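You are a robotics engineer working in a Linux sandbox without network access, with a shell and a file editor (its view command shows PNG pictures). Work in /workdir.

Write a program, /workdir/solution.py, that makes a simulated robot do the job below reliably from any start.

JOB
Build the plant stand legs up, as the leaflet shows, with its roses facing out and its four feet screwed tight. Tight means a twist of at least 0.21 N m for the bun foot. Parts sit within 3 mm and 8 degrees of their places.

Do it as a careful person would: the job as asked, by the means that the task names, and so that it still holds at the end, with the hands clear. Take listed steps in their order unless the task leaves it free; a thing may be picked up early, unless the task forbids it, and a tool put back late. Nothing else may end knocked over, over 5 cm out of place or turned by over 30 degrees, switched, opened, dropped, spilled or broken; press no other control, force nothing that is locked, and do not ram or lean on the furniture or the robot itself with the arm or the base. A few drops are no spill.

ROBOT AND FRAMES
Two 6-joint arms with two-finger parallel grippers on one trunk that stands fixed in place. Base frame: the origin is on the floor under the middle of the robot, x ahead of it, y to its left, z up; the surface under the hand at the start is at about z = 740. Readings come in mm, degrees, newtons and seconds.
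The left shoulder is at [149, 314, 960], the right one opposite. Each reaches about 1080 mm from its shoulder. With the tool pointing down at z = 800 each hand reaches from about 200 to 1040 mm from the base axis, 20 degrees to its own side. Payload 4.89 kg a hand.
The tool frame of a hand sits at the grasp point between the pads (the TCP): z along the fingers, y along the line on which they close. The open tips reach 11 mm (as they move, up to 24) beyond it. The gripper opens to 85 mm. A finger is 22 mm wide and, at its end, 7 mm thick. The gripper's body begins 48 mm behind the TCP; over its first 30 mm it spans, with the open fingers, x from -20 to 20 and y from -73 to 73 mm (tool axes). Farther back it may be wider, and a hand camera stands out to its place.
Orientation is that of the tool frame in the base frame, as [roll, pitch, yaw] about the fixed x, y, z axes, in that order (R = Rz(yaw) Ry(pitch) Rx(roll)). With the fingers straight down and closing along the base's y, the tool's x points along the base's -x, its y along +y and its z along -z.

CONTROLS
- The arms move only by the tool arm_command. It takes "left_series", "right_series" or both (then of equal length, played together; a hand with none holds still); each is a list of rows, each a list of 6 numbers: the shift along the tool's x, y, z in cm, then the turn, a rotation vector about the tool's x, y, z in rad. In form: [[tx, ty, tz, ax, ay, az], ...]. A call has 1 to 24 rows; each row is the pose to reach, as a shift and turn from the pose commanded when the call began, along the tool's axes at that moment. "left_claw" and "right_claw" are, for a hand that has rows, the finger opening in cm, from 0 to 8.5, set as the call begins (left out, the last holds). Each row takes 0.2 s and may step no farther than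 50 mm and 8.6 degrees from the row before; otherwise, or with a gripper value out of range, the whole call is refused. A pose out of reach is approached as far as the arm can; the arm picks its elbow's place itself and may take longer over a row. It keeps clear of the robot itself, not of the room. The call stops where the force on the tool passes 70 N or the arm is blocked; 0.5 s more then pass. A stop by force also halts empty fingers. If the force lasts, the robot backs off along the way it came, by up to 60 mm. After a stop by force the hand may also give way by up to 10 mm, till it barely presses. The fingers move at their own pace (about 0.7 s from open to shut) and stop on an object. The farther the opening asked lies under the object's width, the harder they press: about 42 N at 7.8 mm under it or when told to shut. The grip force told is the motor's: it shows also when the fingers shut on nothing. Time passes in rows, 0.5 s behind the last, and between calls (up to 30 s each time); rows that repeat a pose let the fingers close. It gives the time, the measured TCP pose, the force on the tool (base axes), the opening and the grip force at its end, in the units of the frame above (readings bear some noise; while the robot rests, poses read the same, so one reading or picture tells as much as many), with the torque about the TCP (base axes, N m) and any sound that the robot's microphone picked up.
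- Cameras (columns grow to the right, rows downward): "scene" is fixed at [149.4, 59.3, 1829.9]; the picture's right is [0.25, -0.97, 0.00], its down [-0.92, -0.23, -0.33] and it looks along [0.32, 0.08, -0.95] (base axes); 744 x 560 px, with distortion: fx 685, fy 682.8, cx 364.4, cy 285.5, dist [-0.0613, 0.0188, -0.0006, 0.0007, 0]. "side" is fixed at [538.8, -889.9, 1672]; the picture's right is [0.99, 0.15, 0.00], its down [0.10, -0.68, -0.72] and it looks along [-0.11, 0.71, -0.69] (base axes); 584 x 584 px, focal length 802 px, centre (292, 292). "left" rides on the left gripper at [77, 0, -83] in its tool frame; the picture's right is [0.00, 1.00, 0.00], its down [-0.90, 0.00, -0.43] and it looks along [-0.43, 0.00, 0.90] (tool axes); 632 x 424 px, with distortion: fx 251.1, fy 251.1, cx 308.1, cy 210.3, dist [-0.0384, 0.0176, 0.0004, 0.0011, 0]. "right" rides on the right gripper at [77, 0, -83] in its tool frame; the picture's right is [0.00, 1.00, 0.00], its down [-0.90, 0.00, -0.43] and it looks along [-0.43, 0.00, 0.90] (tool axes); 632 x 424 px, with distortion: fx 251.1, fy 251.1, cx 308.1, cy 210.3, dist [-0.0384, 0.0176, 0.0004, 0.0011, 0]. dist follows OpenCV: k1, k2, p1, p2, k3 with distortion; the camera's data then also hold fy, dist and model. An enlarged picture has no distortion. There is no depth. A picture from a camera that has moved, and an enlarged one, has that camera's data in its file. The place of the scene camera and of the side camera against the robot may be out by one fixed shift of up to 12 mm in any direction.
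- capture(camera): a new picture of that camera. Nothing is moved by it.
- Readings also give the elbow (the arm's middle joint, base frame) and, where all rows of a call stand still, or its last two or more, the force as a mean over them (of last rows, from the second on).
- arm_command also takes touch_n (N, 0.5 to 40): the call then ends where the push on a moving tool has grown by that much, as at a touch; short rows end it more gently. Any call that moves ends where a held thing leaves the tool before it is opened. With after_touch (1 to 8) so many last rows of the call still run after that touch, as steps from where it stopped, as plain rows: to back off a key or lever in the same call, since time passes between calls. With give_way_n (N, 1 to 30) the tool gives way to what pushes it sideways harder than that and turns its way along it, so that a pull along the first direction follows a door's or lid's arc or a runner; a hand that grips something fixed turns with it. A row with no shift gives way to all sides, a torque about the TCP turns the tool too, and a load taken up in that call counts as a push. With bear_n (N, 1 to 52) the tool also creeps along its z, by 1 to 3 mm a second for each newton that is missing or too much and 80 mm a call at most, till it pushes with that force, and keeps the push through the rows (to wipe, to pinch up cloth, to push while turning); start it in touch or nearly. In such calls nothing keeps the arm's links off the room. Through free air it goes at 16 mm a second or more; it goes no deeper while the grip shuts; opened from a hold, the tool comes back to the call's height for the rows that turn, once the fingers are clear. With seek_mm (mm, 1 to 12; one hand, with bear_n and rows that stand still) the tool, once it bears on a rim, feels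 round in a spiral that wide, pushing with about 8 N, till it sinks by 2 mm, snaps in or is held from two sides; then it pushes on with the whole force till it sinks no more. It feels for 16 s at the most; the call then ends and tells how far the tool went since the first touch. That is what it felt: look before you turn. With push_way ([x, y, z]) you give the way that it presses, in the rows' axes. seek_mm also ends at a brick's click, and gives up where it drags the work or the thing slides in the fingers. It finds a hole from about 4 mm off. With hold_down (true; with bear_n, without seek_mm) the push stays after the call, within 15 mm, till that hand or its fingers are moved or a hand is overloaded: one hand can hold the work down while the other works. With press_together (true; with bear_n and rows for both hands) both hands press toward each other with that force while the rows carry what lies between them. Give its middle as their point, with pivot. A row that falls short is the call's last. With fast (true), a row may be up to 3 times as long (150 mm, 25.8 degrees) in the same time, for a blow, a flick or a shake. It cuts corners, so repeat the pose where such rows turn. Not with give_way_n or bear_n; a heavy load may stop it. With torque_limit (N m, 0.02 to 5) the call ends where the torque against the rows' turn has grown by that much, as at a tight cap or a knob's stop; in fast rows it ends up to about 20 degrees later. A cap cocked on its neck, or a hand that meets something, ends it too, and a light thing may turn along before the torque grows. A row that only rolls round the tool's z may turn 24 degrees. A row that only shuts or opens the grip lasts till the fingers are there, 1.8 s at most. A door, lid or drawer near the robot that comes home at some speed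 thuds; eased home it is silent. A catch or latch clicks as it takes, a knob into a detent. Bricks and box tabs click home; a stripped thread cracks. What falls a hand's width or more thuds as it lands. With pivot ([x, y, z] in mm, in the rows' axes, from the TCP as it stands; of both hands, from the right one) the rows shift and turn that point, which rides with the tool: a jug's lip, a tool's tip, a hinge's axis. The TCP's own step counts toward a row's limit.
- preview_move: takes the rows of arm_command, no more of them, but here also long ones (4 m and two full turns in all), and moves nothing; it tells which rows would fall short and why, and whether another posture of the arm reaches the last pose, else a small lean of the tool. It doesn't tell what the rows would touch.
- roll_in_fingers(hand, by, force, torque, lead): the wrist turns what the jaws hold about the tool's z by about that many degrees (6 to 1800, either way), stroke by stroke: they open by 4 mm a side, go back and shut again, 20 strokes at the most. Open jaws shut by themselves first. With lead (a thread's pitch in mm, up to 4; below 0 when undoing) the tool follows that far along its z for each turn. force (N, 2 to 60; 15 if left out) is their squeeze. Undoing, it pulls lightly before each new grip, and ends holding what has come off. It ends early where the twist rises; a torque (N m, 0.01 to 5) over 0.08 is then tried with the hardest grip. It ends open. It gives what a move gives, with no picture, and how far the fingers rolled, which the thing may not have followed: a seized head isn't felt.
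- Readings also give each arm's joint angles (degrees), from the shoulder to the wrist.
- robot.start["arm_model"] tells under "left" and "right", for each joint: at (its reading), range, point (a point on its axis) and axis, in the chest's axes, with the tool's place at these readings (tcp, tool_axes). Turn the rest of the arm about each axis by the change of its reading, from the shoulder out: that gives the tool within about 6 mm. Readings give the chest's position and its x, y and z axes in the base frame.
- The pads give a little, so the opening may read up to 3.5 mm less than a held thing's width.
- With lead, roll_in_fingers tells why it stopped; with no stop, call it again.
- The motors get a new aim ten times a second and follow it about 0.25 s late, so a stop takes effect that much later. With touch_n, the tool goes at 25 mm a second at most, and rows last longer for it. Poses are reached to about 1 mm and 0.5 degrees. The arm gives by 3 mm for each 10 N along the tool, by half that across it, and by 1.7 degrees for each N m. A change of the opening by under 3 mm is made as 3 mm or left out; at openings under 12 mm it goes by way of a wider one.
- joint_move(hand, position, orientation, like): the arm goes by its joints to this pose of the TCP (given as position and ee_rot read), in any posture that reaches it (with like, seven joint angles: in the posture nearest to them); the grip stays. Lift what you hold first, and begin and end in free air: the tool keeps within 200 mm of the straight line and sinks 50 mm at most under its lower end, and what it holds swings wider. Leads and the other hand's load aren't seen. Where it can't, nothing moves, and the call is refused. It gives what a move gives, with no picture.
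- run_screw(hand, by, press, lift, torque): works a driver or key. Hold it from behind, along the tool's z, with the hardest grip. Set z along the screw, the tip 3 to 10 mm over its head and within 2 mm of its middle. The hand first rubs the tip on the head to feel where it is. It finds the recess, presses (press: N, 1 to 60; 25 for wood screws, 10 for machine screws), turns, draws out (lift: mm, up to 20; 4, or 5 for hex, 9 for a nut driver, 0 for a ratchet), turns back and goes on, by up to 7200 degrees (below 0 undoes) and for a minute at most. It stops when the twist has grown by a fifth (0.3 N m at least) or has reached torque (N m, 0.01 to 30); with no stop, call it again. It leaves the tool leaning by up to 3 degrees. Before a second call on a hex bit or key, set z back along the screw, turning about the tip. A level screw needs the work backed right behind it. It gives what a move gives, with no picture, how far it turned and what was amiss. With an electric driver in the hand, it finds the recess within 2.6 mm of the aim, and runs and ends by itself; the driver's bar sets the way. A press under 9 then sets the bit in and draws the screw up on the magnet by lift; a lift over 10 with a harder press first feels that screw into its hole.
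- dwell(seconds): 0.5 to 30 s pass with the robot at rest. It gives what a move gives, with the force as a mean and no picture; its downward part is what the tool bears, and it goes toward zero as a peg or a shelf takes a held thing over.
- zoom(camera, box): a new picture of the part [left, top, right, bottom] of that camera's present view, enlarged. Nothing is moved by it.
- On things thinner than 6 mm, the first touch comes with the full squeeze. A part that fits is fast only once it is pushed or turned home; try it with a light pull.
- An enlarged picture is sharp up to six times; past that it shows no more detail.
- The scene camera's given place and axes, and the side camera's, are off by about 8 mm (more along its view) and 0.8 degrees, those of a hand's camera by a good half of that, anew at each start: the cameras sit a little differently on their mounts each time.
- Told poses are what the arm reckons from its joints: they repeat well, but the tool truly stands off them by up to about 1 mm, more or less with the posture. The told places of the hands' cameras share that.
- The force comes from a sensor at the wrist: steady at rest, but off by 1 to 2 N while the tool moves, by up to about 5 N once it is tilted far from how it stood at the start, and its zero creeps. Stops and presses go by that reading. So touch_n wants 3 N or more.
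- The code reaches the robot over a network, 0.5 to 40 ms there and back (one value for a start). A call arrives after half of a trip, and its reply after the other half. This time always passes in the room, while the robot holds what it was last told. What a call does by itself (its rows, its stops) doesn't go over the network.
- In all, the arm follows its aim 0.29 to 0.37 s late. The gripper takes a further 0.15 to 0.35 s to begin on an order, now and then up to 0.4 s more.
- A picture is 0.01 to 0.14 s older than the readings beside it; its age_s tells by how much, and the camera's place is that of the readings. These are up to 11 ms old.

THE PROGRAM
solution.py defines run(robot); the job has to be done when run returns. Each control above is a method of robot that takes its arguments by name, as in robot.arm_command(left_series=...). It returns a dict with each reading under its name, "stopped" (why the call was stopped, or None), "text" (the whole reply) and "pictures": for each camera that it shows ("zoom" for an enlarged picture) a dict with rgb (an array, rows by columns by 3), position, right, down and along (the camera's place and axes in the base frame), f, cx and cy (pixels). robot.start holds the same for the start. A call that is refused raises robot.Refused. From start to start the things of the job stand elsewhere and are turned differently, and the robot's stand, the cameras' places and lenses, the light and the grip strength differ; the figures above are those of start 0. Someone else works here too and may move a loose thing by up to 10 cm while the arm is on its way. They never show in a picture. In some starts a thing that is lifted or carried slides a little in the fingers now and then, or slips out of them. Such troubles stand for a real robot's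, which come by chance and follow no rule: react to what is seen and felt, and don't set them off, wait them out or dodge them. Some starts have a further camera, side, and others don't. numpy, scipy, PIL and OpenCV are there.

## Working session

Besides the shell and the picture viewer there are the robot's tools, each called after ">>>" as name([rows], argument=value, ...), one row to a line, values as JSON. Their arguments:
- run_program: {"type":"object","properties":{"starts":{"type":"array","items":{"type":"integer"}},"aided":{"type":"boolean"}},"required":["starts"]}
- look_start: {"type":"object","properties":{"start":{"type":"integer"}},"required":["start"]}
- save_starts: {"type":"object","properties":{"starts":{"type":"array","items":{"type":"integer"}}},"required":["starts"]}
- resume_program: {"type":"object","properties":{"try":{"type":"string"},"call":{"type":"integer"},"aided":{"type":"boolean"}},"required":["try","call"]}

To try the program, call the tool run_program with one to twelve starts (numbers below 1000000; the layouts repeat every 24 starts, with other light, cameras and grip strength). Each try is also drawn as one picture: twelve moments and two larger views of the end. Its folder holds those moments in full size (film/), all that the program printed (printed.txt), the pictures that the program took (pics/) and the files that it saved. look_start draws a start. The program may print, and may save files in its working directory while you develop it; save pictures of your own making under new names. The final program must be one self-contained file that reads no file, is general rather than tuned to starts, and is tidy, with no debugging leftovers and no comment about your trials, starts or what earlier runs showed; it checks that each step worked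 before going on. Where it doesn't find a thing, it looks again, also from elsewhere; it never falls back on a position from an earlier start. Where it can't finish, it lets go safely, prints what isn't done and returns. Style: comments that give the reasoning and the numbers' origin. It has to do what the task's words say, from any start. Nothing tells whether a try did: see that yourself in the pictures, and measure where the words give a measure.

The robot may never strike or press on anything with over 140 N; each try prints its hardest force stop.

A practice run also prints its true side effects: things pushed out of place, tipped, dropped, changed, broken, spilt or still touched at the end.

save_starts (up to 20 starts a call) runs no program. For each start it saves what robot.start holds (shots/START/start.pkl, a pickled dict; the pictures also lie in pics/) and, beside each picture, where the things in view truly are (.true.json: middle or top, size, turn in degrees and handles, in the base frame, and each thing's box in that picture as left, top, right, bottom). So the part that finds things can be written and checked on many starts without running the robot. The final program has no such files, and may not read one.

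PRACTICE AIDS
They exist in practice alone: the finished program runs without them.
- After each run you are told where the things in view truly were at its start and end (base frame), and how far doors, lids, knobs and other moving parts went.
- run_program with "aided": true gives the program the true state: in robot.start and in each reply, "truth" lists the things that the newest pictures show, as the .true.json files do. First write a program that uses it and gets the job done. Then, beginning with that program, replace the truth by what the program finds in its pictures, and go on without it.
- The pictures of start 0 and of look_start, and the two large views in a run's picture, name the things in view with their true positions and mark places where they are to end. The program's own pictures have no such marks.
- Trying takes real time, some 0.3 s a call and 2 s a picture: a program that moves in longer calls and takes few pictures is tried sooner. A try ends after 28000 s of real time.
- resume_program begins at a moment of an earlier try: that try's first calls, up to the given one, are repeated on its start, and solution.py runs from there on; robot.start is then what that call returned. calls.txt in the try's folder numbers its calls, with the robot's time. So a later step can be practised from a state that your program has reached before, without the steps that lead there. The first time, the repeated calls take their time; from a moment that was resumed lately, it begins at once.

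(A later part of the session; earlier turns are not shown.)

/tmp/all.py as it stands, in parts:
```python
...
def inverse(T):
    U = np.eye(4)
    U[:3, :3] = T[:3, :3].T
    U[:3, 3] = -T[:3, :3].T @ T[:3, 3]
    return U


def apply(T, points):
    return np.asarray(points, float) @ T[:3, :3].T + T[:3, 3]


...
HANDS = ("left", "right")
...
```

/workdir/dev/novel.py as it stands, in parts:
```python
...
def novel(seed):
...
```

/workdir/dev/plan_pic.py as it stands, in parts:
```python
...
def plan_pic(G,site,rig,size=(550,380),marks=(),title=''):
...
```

>>> run_program(starts=[105,106,109,95,96,97,98,99,100,101,102,103])

```text
start 105: the program ran to its end; ended at 1774 s after 835 calls; force stops 0; side effects: none; picture: runs/040_start105/film.png
truly, at the start (base frame, mm): stand top middle [749.0, -469.0, 828.0], turned -139.0 degrees; corner block middle [621.0, -380.0, 760.0], turned 90.0 degrees; rose apron middle [348.0, -702.0, 760.0], turned -21.0 degrees; turned leg middle [929.0, -230.0, 787.0], turned -173.0 degrees; corner block middle [972.0, -268.0, 760.0], turned 130.0 degrees; rose apron middle [407.0, -505.0, 760.0], turned -138.0 degrees; turned leg middle [818.0, -198.0, 787.0], turned 31.0 degrees; corner block middle [1127.0, -368.0, 760.0], turned 26.0 degrees; rose apron middle [584.0, -606.0, 766.0], turned -147.0 degrees; turned leg middle [863.0, -155.0, 787.0], turned 138.0 degrees; corner block middle [787.0, -301.0, 760.0], turned 179.0 degrees; rose apron middle [622.0, -665.0, 766.0], turned -147.0 degrees; turned leg middle [705.0, -268.0, 787.0], turned -164.0 degrees; cross rail middle [488.0, -676.0, 746.0], turned -43.0 degrees; cross rail middle [456.0, -725.0, 746.0], turned -44.0 degrees; bun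 foot middle [856.0, -255.0, 753.0], turned -143.0 degrees
truly, at the end (base frame, mm): stand top middle [747.0, -466.0, 828.0], turned -139.0 degrees; corner block middle [645.0, -459.0, 776.0], turned -49.0 degrees; rose apron middle [691.0, -515.0, 776.0], turned -49.0 degrees; turned leg middle [646.0, -459.0, 843.0], turned 171.0 degrees; corner block middle [850.0, -474.0, 776.0], turned 131.0 degrees; rose apron middle [795.0, -523.0, 776.0], turned 41.0 degrees; turned leg middle [848.0, -475.0, 843.0], turned 15.0 degrees; corner block middle [739.0, -568.0, 776.0], turned 40.0 degrees; rose apron middle [698.0, -411.0, 776.0], turned -139.0 degrees; turned leg middle [755.0, -366.0, 843.0], turned 128.0 degrees; corner block middle [755.0, -365.0, 776.0], turned -141.0 degrees; rose apron middle [803.0, -418.0, 776.0], turned 132.0 degrees; turned leg middle [740.0, -568.0, 843.0], turned 174.0 degrees; cross rail middle [747.0, -466.0, 897.0], turned -4.0 degrees; cross rail middle [748.0, -466.0, 897.0], turned 86.0 degrees; bun foot middle [849.0, -474.0, 916.0], turned 171.0 degrees
the cross rail has slipped out of the fingers
The stand is built and its feet are tight.

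start 106: the program ran to its end; ended at 1754 s after 836 calls; force stops 0; side effects: none; picture: runs/040_start106/film.png
truly, at the start (base frame, mm): stand top middle [704.0, -285.0, 828.0], turned 52.0 degrees; corner block middle [859.0, -52.0, 760.0], turned -131.0 degrees; rose apron middle [485.0, -372.0, 760.0], turned 38.0 degrees; turned leg middle [1063.0, -287.0, 787.0], turned -144.0 degrees; corner block middle [892.0, -358.0, 760.0], turned -2.0 degrees; rose apron middle [366.0, -591.0, 760.0], turned 108.0 degrees; turned leg middle [797.0, -80.0, 787.0], turned -58.0 degrees; corner block middle [975.0, -47.0, 760.0], turned 48.0 degrees; rose apron middle [646.0, -500.0, 766.0], turned -142.0 degrees; turned leg middle [922.0, -13.0, 787.0], turned 159.0 degrees; corner block middle [846.0, -204.0, 760.0], turned 155.0 degrees; rose apron middle [689.0, -555.0, 766.0], turned -142.0 degrees; turned leg middle [744.0, -105.0, 787.0], turned -11.0 degrees; cross rail middle [637.0, -673.0, 746.0], turned 139.0 degrees; cross rail middle [489.0, -611.0, 746.0], turned -48.0 degrees; bun foot middle [873.0, 46.0, 753.0], turned 12.0 degrees
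truly, at the end (base frame, mm): stand top middle [700.0, -288.0, 828.0], turned 50.0 degrees; corner block middle [598.0, -296.0, 776.0], turned -41.0 degrees; rose apron middle [653.0, -344.0, 776.0], turned -40.0 degrees; turned leg middle [692.0, -186.0, 843.0], turned -133.0 degrees; corner block middle [709.0, -390.0, 776.0], turned 50.0 degrees; rose apron middle [748.0, -231.0, 776.0], turned 140.0 degrees; turned leg middle [803.0, -279.0, 843.0], turned -76.0 degrees; corner block middle [692.0, -186.0, 776.0], turned -130.0 degrees; rose apron middle [643.0, -240.0, 776.0], turned -130.0 degrees; turned leg middle [709.0, -389.0, 843.0], turned 135.0 degrees; corner block middle [803.0, -279.0, 776.0], turned 140.0 degrees; rose apron middle [756.0, -336.0, 776.0], turned 50.0 degrees; turned leg middle [599.0, -296.0, 843.0], turned -31.0 degrees; cross rail middle [701.0, -287.0, 897.0], turned -175.0 degrees; cross rail middle [701.0, -288.0, 897.0], turned -85.0 degrees; bun foot middle [692.0, -186.0, 916.0], turned -39.0 degrees
the corner block has not stayed where it was put
The stand is built and its feet are tight.

start 109: the program ran to its end; ended at 1443 s after 698 calls; force stops 0; side effects: none; picture: runs/040_start109/film.png
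truly, at the start (base frame, mm): stand top middle [728.0, -469.0, 828.0], turned -140.0 degrees; corner block middle [747.0, -165.0, 760.0], turned 47.0 degrees; rose apron middle [485.0, -502.0, 766.0], turned -133.0 degrees; turned leg middle [1034.0, -322.0, 787.0], turned 57.0 degrees; corner block middle [825.0, -196.0, 760.0], turned -148.0 degrees; rose apron middle [537.0, -549.0, 766.0], turned -133.0 degrees; turned leg middle [670.0, -287.0, 787.0], turned -150.0 degrees; corner block middle [898.0, -202.0, 760.0], turned 34.0 degrees; rose apron middle [589.0, -597.0, 766.0], turned -133.0 degrees; turned leg middle [862.0, -399.0, 796.0], turned 72.0 degrees; corner block middle [540.0, -366.0, 760.0], turned 142.0 degrees; rose apron middle [640.0, -644.0, 766.0], turned -133.0 degrees; turned leg middle [775.0, -301.0, 787.0], turned -77.0 degrees; cross rail middle [498.0, -667.0, 746.0], turned 142.0 degrees; cross rail middle [404.0, -722.0, 746.0], turned -34.0 degrees; bun foot middle [849.0, -295.0, 753.0], turned -129.0 degrees
truly, at the end (base frame, mm): stand top middle [727.0, -468.0, 828.0], turned -139.0 degrees; corner block middle [625.0, -462.0, 776.0], turned -51.0 degrees; rose apron middle [776.0, -523.0, 776.0], turned 42.0 degrees; turned leg middle [720.0, -570.0, 843.0], turned 48.0 degrees; corner block middle [734.0, -366.0, 776.0], turned -138.0 degrees; rose apron middle [783.0, -419.0, 776.0], turned 131.0 degrees; turned leg middle [829.0, -475.0, 843.0], turned -166.0 degrees; corner block middle [720.0, -570.0, 776.0], turned 40.0 degrees; rose apron middle [671.0, -517.0, 776.0], turned -48.0 degrees; turned leg middle [734.0, -366.0, 843.0], turned 74.0 degrees; corner block middle [828.0, -474.0, 776.0], turned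 131.0 degrees; rose apron middle [679.0, -413.0, 776.0], turned -138.0 degrees; turned leg middle [625.0, -461.0, 843.0], turned -93.0 degrees; cross rail middle [727.0, -468.0, 897.0], turned 176.0 degrees; cross rail middle [726.0, -468.0, 897.0], turned 86.0 degrees; bun foot middle [733.0, -366.0, 916.0], turned -155.0 degrees
The stand is built and its feet are tight.

start 95: the program ran to its end; ended at 1626 s after 751 calls; force stops 0; side effects: none; picture: runs/040_start95/film.png
truly, at the start (base frame, mm): stand top middle [617.0, 386.0, 828.0], turned -88.0 degrees; corner block middle [496.0, 627.0, 760.0], turned 56.0 degrees; rose apron middle [501.0, 180.0, 766.0], turned -91.0 degrees; turned leg middle [461.0, 522.0, 787.0], turned 76.0 degrees; corner block middle [530.0, 734.0, 760.0], turned -56.0 degrees; rose apron middle [428.0, 197.0, 760.0], turned 69.0 degrees; turned leg middle [756.0, 342.0, 787.0], turned -116.0 degrees; corner block middle [470.0, 692.0, 760.0], turned -116.0 degrees; rose apron middle [813.0, 48.0, 760.0], turned 116.0 degrees; turned leg middle [585.0, 657.0, 787.0], turned -78.0 degrees; corner block middle [472.0, 365.0, 760.0], turned -148.0 degrees; rose apron middle [711.0, 177.0, 766.0], turned -91.0 degrees; turned leg middle [722.0, 737.0, 754.0], turned -172.0 degrees; cross rail middle [631.0, 72.0, 746.0], turned -1.0 degrees; cross rail middle [644.0, -14.0, 746.0], turned -7.0 degrees; bun foot middle [864.0, 621.0, 753.0], turned 21.0 degrees
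truly, at the end (base frame, mm): stand top middle [614.0, 386.0, 828.0], turned -90.0 degrees; corner block middle [541.0, 458.0, 776.0], turned -88.0 degrees; rose apron middle [688.0, 386.0, 776.0], turned 91.0 degrees; turned leg middle [543.0, 313.0, 843.0], turned 53.0 degrees; corner block middle [543.0, 314.0, 776.0], turned -2.0 degrees; rose apron middle [615.0, 312.0, 776.0], turned 0.0 degrees; turned leg middle [542.0, 458.0, 843.0], turned -99.0 degrees; corner block middle [687.0, 314.0, 776.0], turned 91.0 degrees; rose apron middle [613.0, 460.0, 776.0], turned -180.0 degrees; turned leg middle [687.0, 314.0, 843.0], turned -108.0 degrees; corner block middle [686.0, 459.0, 776.0], turned -179.0 degrees; rose apron middle [541.0, 385.0, 776.0], turned -89.0 degrees; turned leg middle [686.0, 458.0, 843.0], turned 40.0 degrees; cross rail middle [614.0, 386.0, 897.0], turned 45.0 degrees; cross rail middle [614.0, 386.0, 897.0], turned -45.0 degrees; bun foot middle [687.0, 315.0, 916.0], turned -77.0 degrees
the apron has slipped out of the fingers
The stand is built and its feet are tight.

start 96: the program ran to its end; ended at 1669 s after 761 calls; force stops 0; side effects: none; picture: runs/040_start96/film.png
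truly, at the start (base frame, mm): stand top middle [419.0, 171.0, 828.0], turned 179.0 degrees; corner block middle [246.0, 26.0, 760.0], turned 122.0 degrees; rose apron middle [249.0, 155.0, 760.0], turned 134.0 degrees; turned leg middle [266.0, 370.0, 787.0], turned -106.0 degrees; corner block middle [322.0, 337.0, 760.0], turned 6.0 degrees; rose apron middle [375.0, -10.0, 766.0], turned -90.0 degrees; turned leg middle [465.0, 321.0, 796.0], turned 174.0 degrees; corner block middle [468.0, 532.0, 760.0], turned -56.0 degrees; rose apron middle [445.0, -10.0, 766.0], turned -90.0 degrees; turned leg middle [380.0, 487.0, 787.0], turned -72.0 degrees; corner block middle [265.0, 512.0, 760.0], turned -80.0 degrees; rose apron middle [511.0, -271.0, 760.0], turned 161.0 degrees; turned leg middle [592.0, 550.0, 787.0], turned -171.0 degrees; cross rail middle [504.0, -123.0, 746.0], turned 173.0 degrees; cross rail middle [398.0, -185.0, 746.0], turned -6.0 degrees; bun foot middle [314.0, 427.0, 753.0], turned -82.0 degrees
truly, at the end (base frame, mm): stand top middle [417.0, 174.0, 828.0], turned 179.0 degrees; corner block middle [488.0, 100.0, 776.0], turned 90.0 degrees; rose apron middle [420.0, 247.0, 776.0], turned 179.0 degrees; turned leg middle [490.0, 244.0, 843.0], turned -120.0 degrees; corner block middle [343.0, 103.0, 776.0], turned -2.0 degrees; rose apron middle [415.0, 100.0, 776.0], turned -1.0 degrees; turned leg middle [488.0, 101.0, 843.0], turned 155.0 degrees; corner block middle [491.0, 245.0, 776.0], turned 179.0 degrees; rose apron middle [343.0, 176.0, 776.0], turned -91.0 degrees; turned leg middle [344.0, 103.0, 843.0], turned -85.0 degrees; corner block middle [346.0, 247.0, 776.0], turned -92.0 degrees; rose apron middle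 [491.0, 173.0, 776.0], turned 89.0 degrees; turned leg middle [347.0, 247.0, 843.0], turned -131.0 degrees; cross rail middle [417.0, 174.0, 897.0], turned 134.0 degrees; cross rail middle [418.0, 174.0, 897.0], turned 44.0 degrees; bun foot middle [490.0, 245.0, 916.0], turned -123.0 degrees
The stand is built and its feet are tight.

start 97: the program ran to its end; ended at 1551 s after 752 calls; force stops 0; side effects: none; picture: runs/040_start97/film.png
truly, at the start (base frame, mm): stand top middle [729.0, -416.0, 828.0], turned -134.0 degrees; corner block middle [727.0, -199.0, 760.0], turned -128.0 degrees; rose apron middle [427.0, -511.0, 760.0], turned -129.0 degrees; turned leg middle [992.0, -200.0, 787.0], turned -36.0 degrees; corner block middle [551.0, -377.0, 760.0], turned -175.0 degrees; rose apron middle [581.0, -537.0, 766.0], turned -134.0 degrees; turned leg middle [1037.0, -166.0, 787.0], turned -10.0 degrees; corner block middle [646.0, -287.0, 760.0], turned 10.0 degrees; rose apron middle [405.0, -707.0, 760.0], turned -132.0 degrees; turned leg middle [894.0, -309.0, 796.0], turned 156.0 degrees; corner block middle [821.0, -523.0, 760.0], turned 53.0 degrees; rose apron middle [683.0, -634.0, 766.0], turned -134.0 degrees; turned leg middle [679.0, -230.0, 787.0], turned 105.0 degrees; cross rail middle [597.0, -705.0, 746.0], turned -43.0 degrees; cross rail middle [485.0, -663.0, 746.0], turned -45.0 degrees; bun foot middle [823.0, -144.0, 753.0], turned -114.0 degrees
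truly, at the end (base frame, mm): stand top middle [728.0, -412.0, 828.0], turned -135.0 degrees; corner block middle [831.0, -411.0, 776.0], turned 136.0 degrees; rose apron middle [781.0, -463.0, 776.0], turned 45.0 degrees; turned leg middle [830.0, -412.0, 843.0], turned -47.0 degrees; corner block middle [729.0, -515.0, 776.0], turned 45.0 degrees; rose apron middle [780.0, -360.0, 776.0], turned 136.0 degrees; turned leg middle [627.0, -414.0, 843.0], turned -45.0 degrees; corner block middle [626.0, -413.0, 776.0], turned -47.0 degrees; rose apron middle [676.0, -465.0, 776.0], turned -44.0 degrees; turned leg middle [728.0, -514.0, 843.0], turned 139.0 degrees; corner block middle [727.0, -310.0, 776.0], turned -137.0 degrees; rose apron middle [675.0, -361.0, 776.0], turned -134.0 degrees; turned leg middle [727.0, -311.0, 843.0], turned 100.0 degrees; cross rail middle [728.0, -412.0, 897.0], turned 1.0 degrees; cross rail middle [728.0, -412.0, 897.0], turned -90.0 degrees; bun foot middle [830.0, -412.0, 916.0], turned -152.0 degrees
the corner block is no longer where it was
the corner block has slipped out of the fingers
The stand is built and its feet are tight.

start 98: the program ran to its end; ended at 1429 s after 704 calls; force stops 0; side effects: none; picture: runs/040_start98/film.png
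truly, at the start (base frame, mm): 
truly, at the end (base frame, mm): stand top middle [696.0, -464.0, 828.0], turned -138.0 degrees; corner block middle [798.0, -470.0, 776.0], turned 131.0 degrees; rose apron middle [750.0, -415.0, 776.0], turned 132.0 degrees; turned leg middle [689.0, -565.0, 843.0], turned -64.0 degrees; corner block middle [689.0, -565.0, 776.0], turned 44.0 degrees; rose apron middle [640.0, -513.0, 776.0], turned -48.0 degrees; turned leg middle [701.0, -362.0, 843.0], turned 41.0 degrees; corner block middle [594.0, -458.0, 776.0], turned -49.0 degrees; rose apron middle [745.0, -519.0, 776.0], turned 41.0 degrees; turned leg middle [797.0, -469.0, 843.0], turned -106.0 degrees; corner block middle [701.0, -362.0, 776.0], turned -139.0 degrees; rose apron middle [646.0, -409.0, 776.0], turned -138.0 degrees; turned leg middle [594.0, -458.0, 843.0], turned -24.0 degrees; cross rail middle [696.0, -464.0, 897.0], turned -4.0 degrees; cross rail middle [695.0, -464.0, 897.0], turned 86.0 degrees; bun foot middle [797.0, -470.0, 916.0], turned 80.0 degrees
The stand is built and its feet are tight.

start 99: the program ran to its end; ended at 1673 s after 774 calls; force stops 0; side effects: none; picture: runs/040_start99/film.png
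truly, at the start (base frame, mm): stand top middle [743.0, -497.0, 828.0], turned -136.0 degrees; corner block middle [856.0, -196.0, 760.0], turned 1.0 degrees; rose apron middle [557.0, -745.0, 760.0], turned 131.0 degrees; turned leg middle [1057.0, -426.0, 787.0], turned -177.0 degrees; corner block middle [727.0, -219.0, 760.0], turned 47.0 degrees; rose apron middle [499.0, -506.0, 760.0], turned -127.0 degrees; turned leg middle [1045.0, -273.0, 787.0], turned -93.0 degrees; corner block middle [767.0, -327.0, 760.0], turned 130.0 degrees; rose apron middle [619.0, -671.0, 766.0], turned -128.0 degrees; turned leg middle [624.0, -373.0, 787.0], turned 43.0 degrees; corner block middle [917.0, -232.0, 760.0], turned -131.0 degrees; rose apron middle [675.0, -713.0, 766.0], turned -128.0 degrees; turned leg middle [952.0, -268.0, 787.0], turned 145.0 degrees; cross rail middle [398.0, -796.0, 746.0], turned 128.0 degrees; cross rail middle [465.0, -731.0, 746.0], turned -43.0 degrees; bun foot middle [825.0, -125.0, 753.0], turned -104.0 degrees
truly, at the end (base frame, mm): stand top middle [741.0, -493.0, 828.0], turned -137.0 degrees; corner block middle [843.0, -497.0, 776.0], turned 133.0 degrees; rose apron middle [796.0, -444.0, 776.0], turned 133.0 degrees; turned leg middle [745.0, -392.0, 843.0], turned -173.0 degrees; corner block middle [639.0, -489.0, 776.0], turned -47.0 degrees; rose apron middle [687.0, -542.0, 776.0], turned -47.0 degrees; turned leg middle [640.0, -490.0, 843.0], turned -110.0 degrees; corner block middle [745.0, -391.0, 776.0], turned -138.0 degrees; rose apron middle [791.0, -548.0, 776.0], turned 42.0 degrees; turned leg middle [843.0, -497.0, 843.0], turned 29.0 degrees; corner block middle [737.0, -595.0, 776.0], turned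 42.0 degrees; rose apron middle [691.0, -439.0, 776.0], turned -137.0 degrees; turned leg middle [738.0, -596.0, 843.0], turned 112.0 degrees; cross rail middle [741.0, -493.0, 897.0], turned 178.0 degrees; cross rail middle [741.0, -493.0, 897.0], turned 88.0 degrees; bun foot middle [640.0, -489.0, 916.0], turned -159.0 degrees
the corner block is no longer where it was
The stand is built and its feet are tight.

start 100: the program ran to its end; ended at 1808 s after 886 calls; force stops 0; side effects: none; picture: runs/040_start100/film.png
truly, at the start (base frame, mm): stand top middle [758.0, 234.0, 828.0], turned 1.0 degrees; corner block middle [552.0, 432.0, 760.0], turned 92.0 degrees; rose apron middle [578.0, 242.0, 760.0], turned 153.0 degrees; turned leg middle [932.0, 459.0, 754.0], turned 97.0 degrees; corner block middle [558.0, 484.0, 760.0], turned -164.0 degrees; rose apron middle [762.0, -219.0, 760.0], turned -146.0 degrees; turned leg middle [613.0, 393.0, 787.0], turned 115.0 degrees; corner block middle [636.0, 449.0, 760.0], turned 179.0 degrees; rose apron middle [757.0, -41.0, 760.0], turned 180.0 degrees; turned leg middle [704.0, 433.0, 787.0], turned 66.0 degrees; corner block middle [604.0, 319.0, 760.0], turned 130.0 degrees; rose apron middle [777.0, 52.0, 766.0], turned -94.0 degrees; turned leg middle [633.0, 589.0, 787.0], turned -118.0 degrees; cross rail middle [626.0, -83.0, 746.0], turned -3.0 degrees; cross rail middle [709.0, -138.0, 746.0], turned -4.0 degrees; bun foot middle [670.0, 528.0, 753.0], turned 74.0 degrees
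truly, at the end (base frame, mm): stand top middle [764.0, 230.0, 828.0], turned 4.0 degrees; corner block middle [698.0, 152.0, 776.0], turned 5.0 degrees; rose apron middle [757.0, 303.0, 776.0], turned -176.0 degrees; turned leg middle [830.0, 307.0, 843.0], turned -4.0 degrees; corner block middle [831.0, 307.0, 776.0], turned -174.0 degrees; rose apron middle [690.0, 224.0, 776.0], turned -85.0 degrees; turned leg middle [687.0, 296.0, 843.0], turned 102.0 degrees; corner block middle [841.0, 163.0, 776.0], turned 94.0 degrees; rose apron middle [838.0, 234.0, 776.0], turned 94.0 degrees; turned leg middle [841.0, 164.0, 843.0], turned 62.0 degrees; corner block middle [686.0, 297.0, 776.0], turned -87.0 degrees; rose apron middle [769.0, 156.0, 776.0], turned 4.0 degrees; turned leg middle [697.0, 152.0, 843.0], turned 162.0 degrees; cross rail middle [763.0, 230.0, 897.0], turned -41.0 degrees; cross rail middle [764.0, 230.0, 897.0], turned 50.0 degrees; bun foot middle [686.0, 297.0, 916.0], turned 7.0 degrees
the apron has slipped out of the fingers
the bun foot has slipped out of the fingers
The stand is built and its feet are tight.

start 101: the program ran to its end; ended at 1571 s after 732 calls; force stops 0; side effects: none; picture: runs/040_start101/film.png
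truly, at the start (base frame, mm): stand top middle [702.0, 240.0, 828.0], turned -88.0 degrees; corner block middle [503.0, 253.0, 760.0], turned -82.0 degrees; rose apron middle [491.0, 37.0, 760.0], turned 80.0 degrees; turned leg middle [705.0, 380.0, 787.0], turned -171.0 degrees; corner block middle [624.0, 451.0, 760.0], turned 17.0 degrees; rose apron middle [640.0, 60.0, 766.0], turned -100.0 degrees; turned leg middle [517.0, 475.0, 787.0], turned -51.0 degrees; corner block middle [562.0, 390.0, 760.0], turned 32.0 degrees; rose apron middle [708.0, 48.0, 766.0], turned -100.0 degrees; turned leg middle [714.0, 475.0, 796.0], turned 165.0 degrees; corner block middle [505.0, 323.0, 760.0], turned -73.0 degrees; rose apron middle [777.0, 35.0, 766.0], turned -100.0 degrees; turned leg middle [881.0, 521.0, 787.0], turned -90.0 degrees; cross rail middle [727.0, -68.0, 746.0], turned 4.0 degrees; cross rail middle [729.0, -152.0, 746.0], turned -9.0 degrees; bun foot middle [744.0, 595.0, 753.0], turned 155.0 degrees
truly, at the end (base frame, mm): stand top middle [702.0, 240.0, 828.0], turned -89.0 degrees; corner block middle [774.0, 314.0, 776.0], turned -179.0 degrees; rose apron middle [700.0, 315.0, 776.0], turned -179.0 degrees; turned leg middle [776.0, 169.0, 843.0], turned 178.0 degrees; corner block middle [777.0, 170.0, 776.0], turned 91.0 degrees; rose apron middle [703.0, 167.0, 776.0], turned 1.0 degrees; turned leg middle [632.0, 167.0, 843.0], turned -86.0 degrees; corner block middle [632.0, 167.0, 776.0], turned 1.0 degrees; rose apron middle [628.0, 239.0, 776.0], turned -89.0 degrees; turned leg middle [773.0, 314.0, 843.0], turned 154.0 degrees; corner block middle [629.0, 311.0, 776.0], turned -90.0 degrees; rose apron middle [777.0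, 243.0, 776.0], turned 91.0 degrees; turned leg middle [629.0, 311.0, 843.0], turned -11.0 degrees; cross rail middle [703.0, 239.0, 897.0], turned -44.0 degrees; cross rail middle [702.0, 239.0, 897.0], turned 46.0 degrees; bun foot middle [632.0, 167.0, 916.0], turned 53.0 degrees
the apron has slid in the fingers
The stand is built and its feet are tight.

start 102: the program ran to its end; ended at 1596 s after 770 calls; force stops 0; side effects: none; picture: runs/040_start102/film.png
truly, at the start (base frame, mm): stand top middle [727.0, 359.0, 828.0], turned -87.0 degrees; corner block middle [684.0, 586.0, 760.0], turned -163.0 degrees; rose apron middle [547.0, 264.0, 760.0], turned 63.0 degrees; turned leg middle [846.0, 508.0, 796.0], turned -142.0 degrees; corner block middle [542.0, 547.0, 760.0], turned 175.0 degrees; rose apron middle [693.0, 131.0, 766.0], turned -88.0 degrees; turned leg middle [768.0, 675.0, 754.0], turned 171.0 degrees; corner block middle [568.0, 380.0, 760.0], turned 34.0 degrees; rose apron middle [763.0, 134.0, 766.0], turned -88.0 degrees; turned leg middle [703.0, 710.0, 787.0], turned -40.0 degrees; corner block middle [963.0, 615.0, 760.0], turned -67.0 degrees; rose apron middle [833.0, 137.0, 766.0], turned -88.0 degrees; turned leg middle [598.0, 541.0, 787.0], turned 48.0 degrees; cross rail middle [743.0, 22.0, 746.0], turned -5.0 degrees; cross rail middle [721.0, -75.0, 746.0], turned 20.0 degrees; bun foot middle [868.0, 690.0, 753.0], turned -119.0 degrees
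truly, at the end (base frame, mm): stand top middle [725.0, 360.0, 828.0], turned -88.0 degrees; corner block middle [794.0, 436.0, 776.0], turned -177.0 degrees; rose apron middle [727.0, 286.0, 776.0], turned 2.0 degrees; turned leg middle [793.0, 435.0, 843.0], turned -151.0 degrees; corner block middle [656.0, 285.0, 776.0], turned 2.0 degrees; rose apron middle [799.0, 365.0, 776.0], turned 93.0 degrees; turned leg middle [651.0, 429.0, 843.0], turned 161.0 degrees; corner block middle [801.0, 291.0, 776.0], turned 92.0 degrees; rose apron middle [651.0, 356.0, 776.0], turned -87.0 degrees; turned leg middle [800.0, 292.0, 843.0], turned -116.0 degrees; corner block middle [649.0, 429.0, 776.0], turned -87.0 degrees; rose apron middle [722.0, 435.0, 776.0], turned -178.0 degrees; turned leg middle [656.0, 285.0, 843.0], turned 27.0 degrees; cross rail middle [725.0, 361.0, 897.0], turned 47.0 degrees; cross rail middle [725.0, 361.0, 897.0], turned 137.0 degrees; bun foot middle [794.0, 435.0, 916.0], turned 178.0 degrees
the bun foot is no longer where it was
The stand is built and its feet are tight.

start 103: the program ran to its end; ended at 1550 s after 730 calls; force stops 0; side effects: none; picture: runs/040_start103/film.png
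truly, at the start (base frame, mm): stand top middle [743.0, -389.0, 828.0], turned -56.0 degrees; corner block middle [868.0, -36.0, 760.0], turned 58.0 degrees; rose apron middle [478.0, -409.0, 766.0], turned -133.0 degrees; turned leg middle [689.0, -114.0, 787.0], turned 20.0 degrees; corner block middle [634.0, -168.0, 760.0], turned 40.0 degrees; rose apron middle [471.0, -340.0, 760.0], turned -131.0 degrees; turned leg middle [916.0, -120.0, 787.0], turned 28.0 degrees; corner block middle [859.0, -187.0, 760.0], turned 83.0 degrees; rose apron middle [581.0, -504.0, 766.0], turned -133.0 degrees; turned leg middle [1107.0, -293.0, 787.0], turned 63.0 degrees; corner block middle [704.0, -180.0, 760.0], turned -61.0 degrees; rose apron middle [596.0, -301.0, 760.0], turned -123.0 degrees; turned leg middle [1043.0, -234.0, 787.0], turned 136.0 degrees; cross rail middle [484.0, -551.0, 746.0], turned -45.0 degrees; cross rail middle [397.0, -617.0, 746.0], turned -16.0 degrees; bun foot middle [955.0, -187.0, 753.0], turned 27.0 degrees
truly, at the end (base frame, mm): stand top middle [743.0, -384.0, 828.0], turned -58.0 degrees; corner block middle [842.0, -408.0, 776.0], turned 123.0 degrees; rose apron middle [805.0, -345.0, 776.0], turned 122.0 degrees; turned leg middle [766.0, -285.0, 843.0], turned 1.0 degrees; corner block middle [766.0, -285.0, 776.0], turned -148.0 degrees; rose apron middle [782.0, -448.0, 776.0], turned 32.0 degrees; turned leg middle [842.0, -408.0, 843.0], turned 15.0 degrees; corner block middle [720.0, -484.0, 776.0], turned 32.0 degrees; rose apron middle [703.0, -321.0, 776.0], turned -148.0 degrees; turned leg middle [644.0, -362.0, 843.0], turned 38.0 degrees; corner block middle [643.0, -361.0, 776.0], turned -58.0 degrees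; rose apron middle [680.0, -423.0, 776.0], turned -58.0 degrees; turned leg middle [721.0, -484.0, 843.0], turned 142.0 degrees; cross rail middle [743.0, -384.0, 897.0], turned -13.0 degrees; cross rail middle [743.0, -384.0, 897.0], turned -103.0 degrees; bun foot middle [720.0, -483.0, 916.0], turned 38.0 degrees
The stand is built and its feet are tight.
```

```bash
cd /workdir; cp solution.py bak/solution_040.py; python3 dev/ends.py 040 747,-466 700,-288 727,-468 614,386 417,174 728,-412 696,-464 741,-493 764,230 702,240 725,360 743,-384; cat dev/ends.py; wc -l < /tmp/novel2.txt; grep -E 'LEFT|EXC' /tmp/novel2.txt
```

```text
"""ends.py RUN x,y x,y ...: last film frames, cropped round the stand (true end x,y in start order)"""
import sys,glob,json,numpy as np
from PIL import Image,ImageDraw
tiles=[]
ds=sorted(glob.glob(f'/workdir/runs/{sys.argv[1]}_start*'),key=lambda s:int(s.split('start')[-1]))
for d,xy in zip(ds,sys.argv[2:]):
    im=Image.open(sorted(glob.glob(d+'/film/*.png'))[-1]).convert('RGB')
    c=json.load(open(d+'/pics/000_scene.json')); w,h=Image.open(d+'/pics/000_scene.png').size
    p=np.array([*map(float,xy.split(',')),850.])-c['position']; z=p@c['along']
    s=400/h; x=(c['cx']+c['f']*(p@c['right'])/z)*s+(640-w*s)/2; y=(c['cy']+c['f']*(p@c['down'])/z)*s
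    t=im.crop((int(x-90),int(y-90),int(x+90),int(y+90))).resize((400,400),Image.LANCZOS); ImageDraw.Draw(t).text((4,4),d.split('/')[-1],fill=(255,0,0)); tiles.append(t)
W=Image.new('RGB',(1600,400*((len(tiles)+3)//4)))
for i,t in enumerate(tiles): W.paste(t,(400*(i%4),400*(i//4)))
W.save('/workdir/pics/m.png')
180
147 robot [-495. -597.] 0 picks 13 gap 99 T=160 LEFT leg[[562.0, -153.0]] | MOVED leg [ 562. -153.]; no hand can get at a leg
215 robot [-446. -688.] -0 picks 19 gap 99 T=175 LEFT bun foot[[556.0, -156.0]] | MOVED bun foot [ 556. -156.]; no hand can get at a bun foot
214 robot [-544. -694.] 45 picks 28 gap 64 T=529 LEFT bun foot[[409.0, -180.0]] | RAKE; no hand can get at a bun foot
256 robot [-544. -694.] 45 picks 24 gap 51 T=194 LEFT bun foot[[409.0, -178.0]] | RAKE; no hand can get at a bun foot
```

```bash
cd /workdir; python3 dev/ends.py 040 614,386 417,174 728,-412 696,-464 741,-493 764,230 702,240 725,360 743,-384 747,-466 700,-288 727,-468; grep -c RAKE /tmp/novel2.txt
```

```text
47
```

View /workdir/pics/m.png

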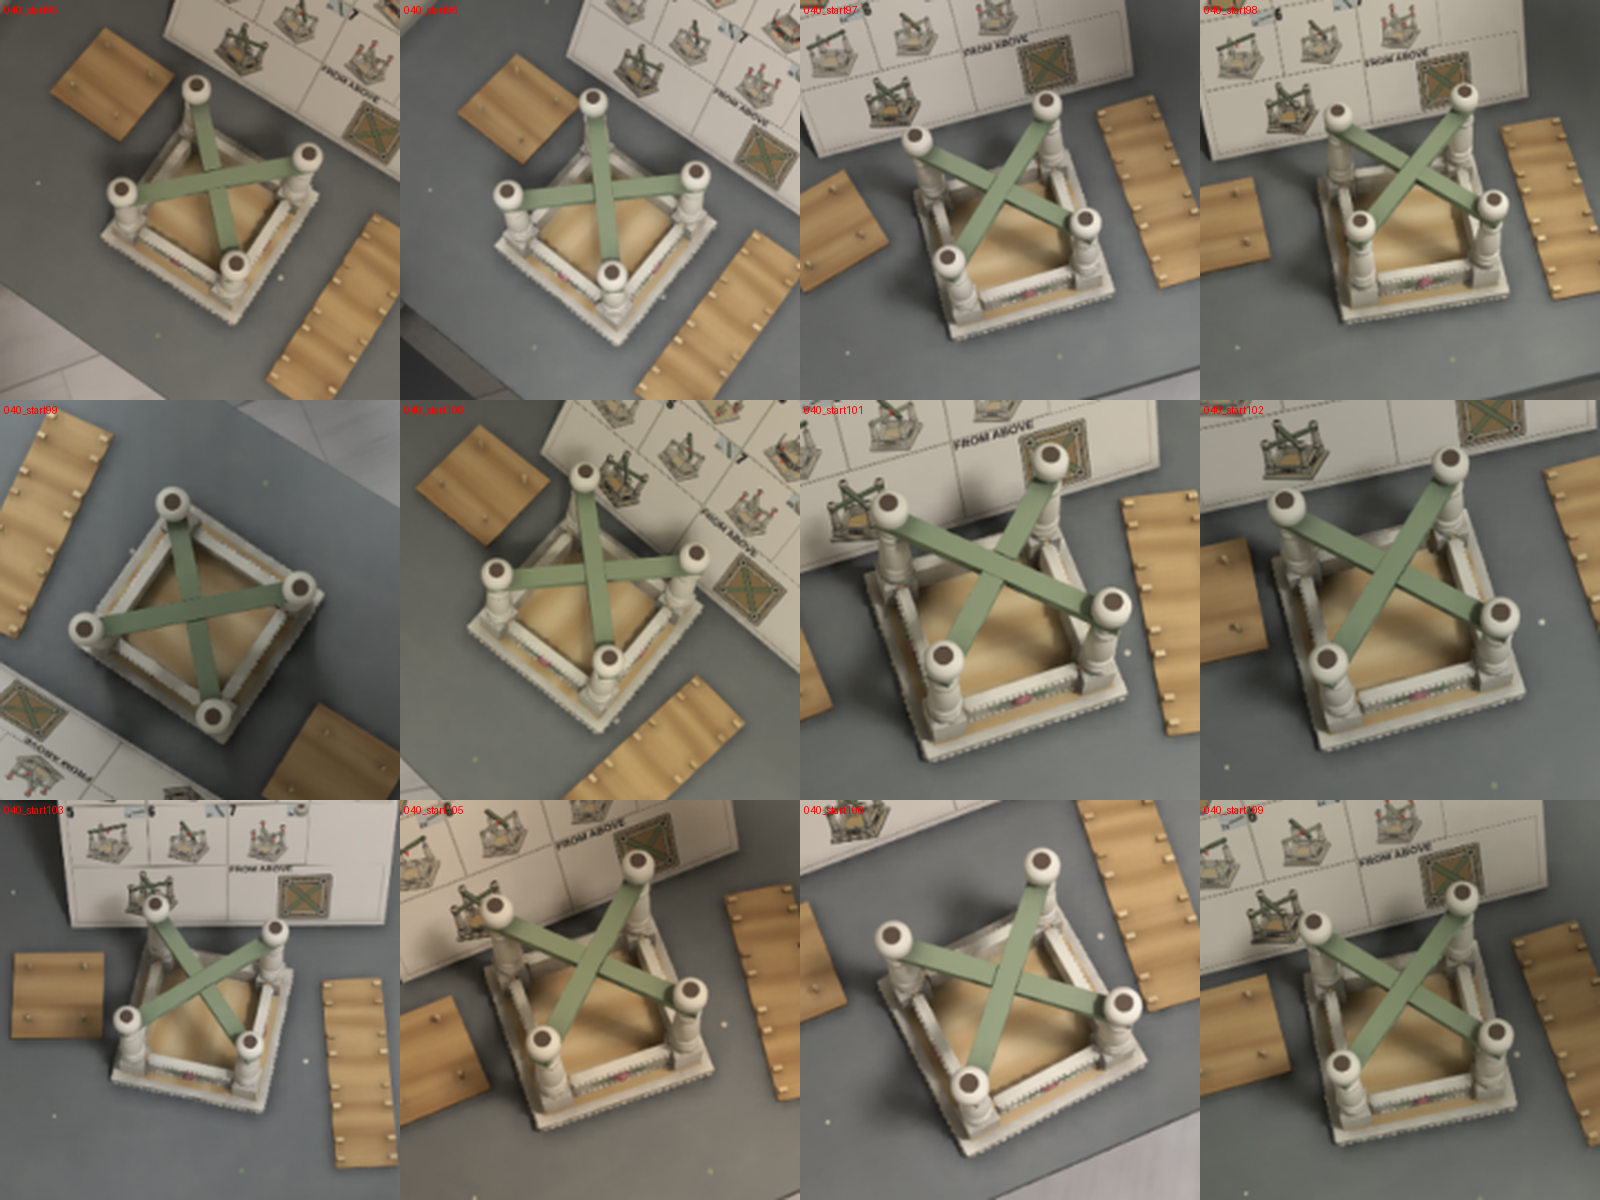

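```bash
cd /workdir; (OMP_NUM_THREADS=1 timeout 560 python3 /tmp/dbg1.py 256 2>&1 | cut -c1-300) & (OMP_NUM_THREADS=1 timeout 560 python3 /tmp/dbg1.py 214 2>&1 | cut -c1-300 > /tmp/o214.txt); wait; cat /tmp/o214.txt
cat > /tmp/nv2.py <<'E'
import sys; sys.path.insert(0,'/workdir/dev')
import novel; from novel import *; from plan_pic import plan_pic
ims=[]
for n in (214,256):
    rig,site=novel(n); B=inverse(site.bench)
    ims.append(plan_pic(G,site,rig,title=f'{n} sh {[apply(B,rig.arms[h].shoulder)[:2].round().tolist() for h in HANDS]}'))
Image.fromarray(np.hstack(ims)).save('/workdir/pics/m.png')
E
python3 /tmp/nv2.py
```

```text
== 256
leg [228. -94.] right tilt -20  -> [ 115. -270.]
cross rail [ 252. -715.] right tilt 45  RAKE leg [279. -71.] style [-161.   10.    0.  110.]
cross rail [ 252. -715.] right tilt 45  RAKE bun foot [ 419. -101.] style [-180.   10.   12.  150.]
leg [ 401. -158.] right tilt -32  -> [ 100. -345.]
cross rail [ 252. -715.] right tilt 45  RAKE bun foot [ 462. -177.] style [-179.   10.    0.   65.]
None
  stuck bun foot [ 409. -178.] -8.5 [('bench', 5.4), ('top', -7.8), ('leaflet', -8.5)] z [ 0.32  0.13 -0.94] x [0.87 0.36 0.34] play 11
== 214
leg [ 307. -220.] right tilt 0  -> [ 100. -405.]
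corner block [ 402. -156.] right tilt -19 T -> [ 430. -720.]
cross rail [ 229. -802.] right tilt 0  -> [ 130. -870.]
cross rail [ 130. -870.] right tilt 45  RAKE bun foot [ 461. -168.] style [-166.   10.    0.   65.]
cross rail [ 130. -870.] right tilt 45  RAKE bun foot [ 447. -115.] style [-182.   10.   12.  150.]
bun foot [ 309. -110.] right tilt -26 T -> [ 295. -795.]
  stuck bun foot [ 409. -180.] -4.6 [('bench', 1.3), ('top', -4.6), ('leaflet', -4.6)] z [ 0.31  0.1  -0.95] x [-0.9  -0.29 -0.32] play 6
  stuck bun foot [358. -43.] -17.6 [('bench', -0.4), ('top', -17.6), ('leaflet', 3.1), ('peg board', -4.1)] z [ 0.22  0.82 -0.52] x [0.14 0.5  0.85] play 6
```

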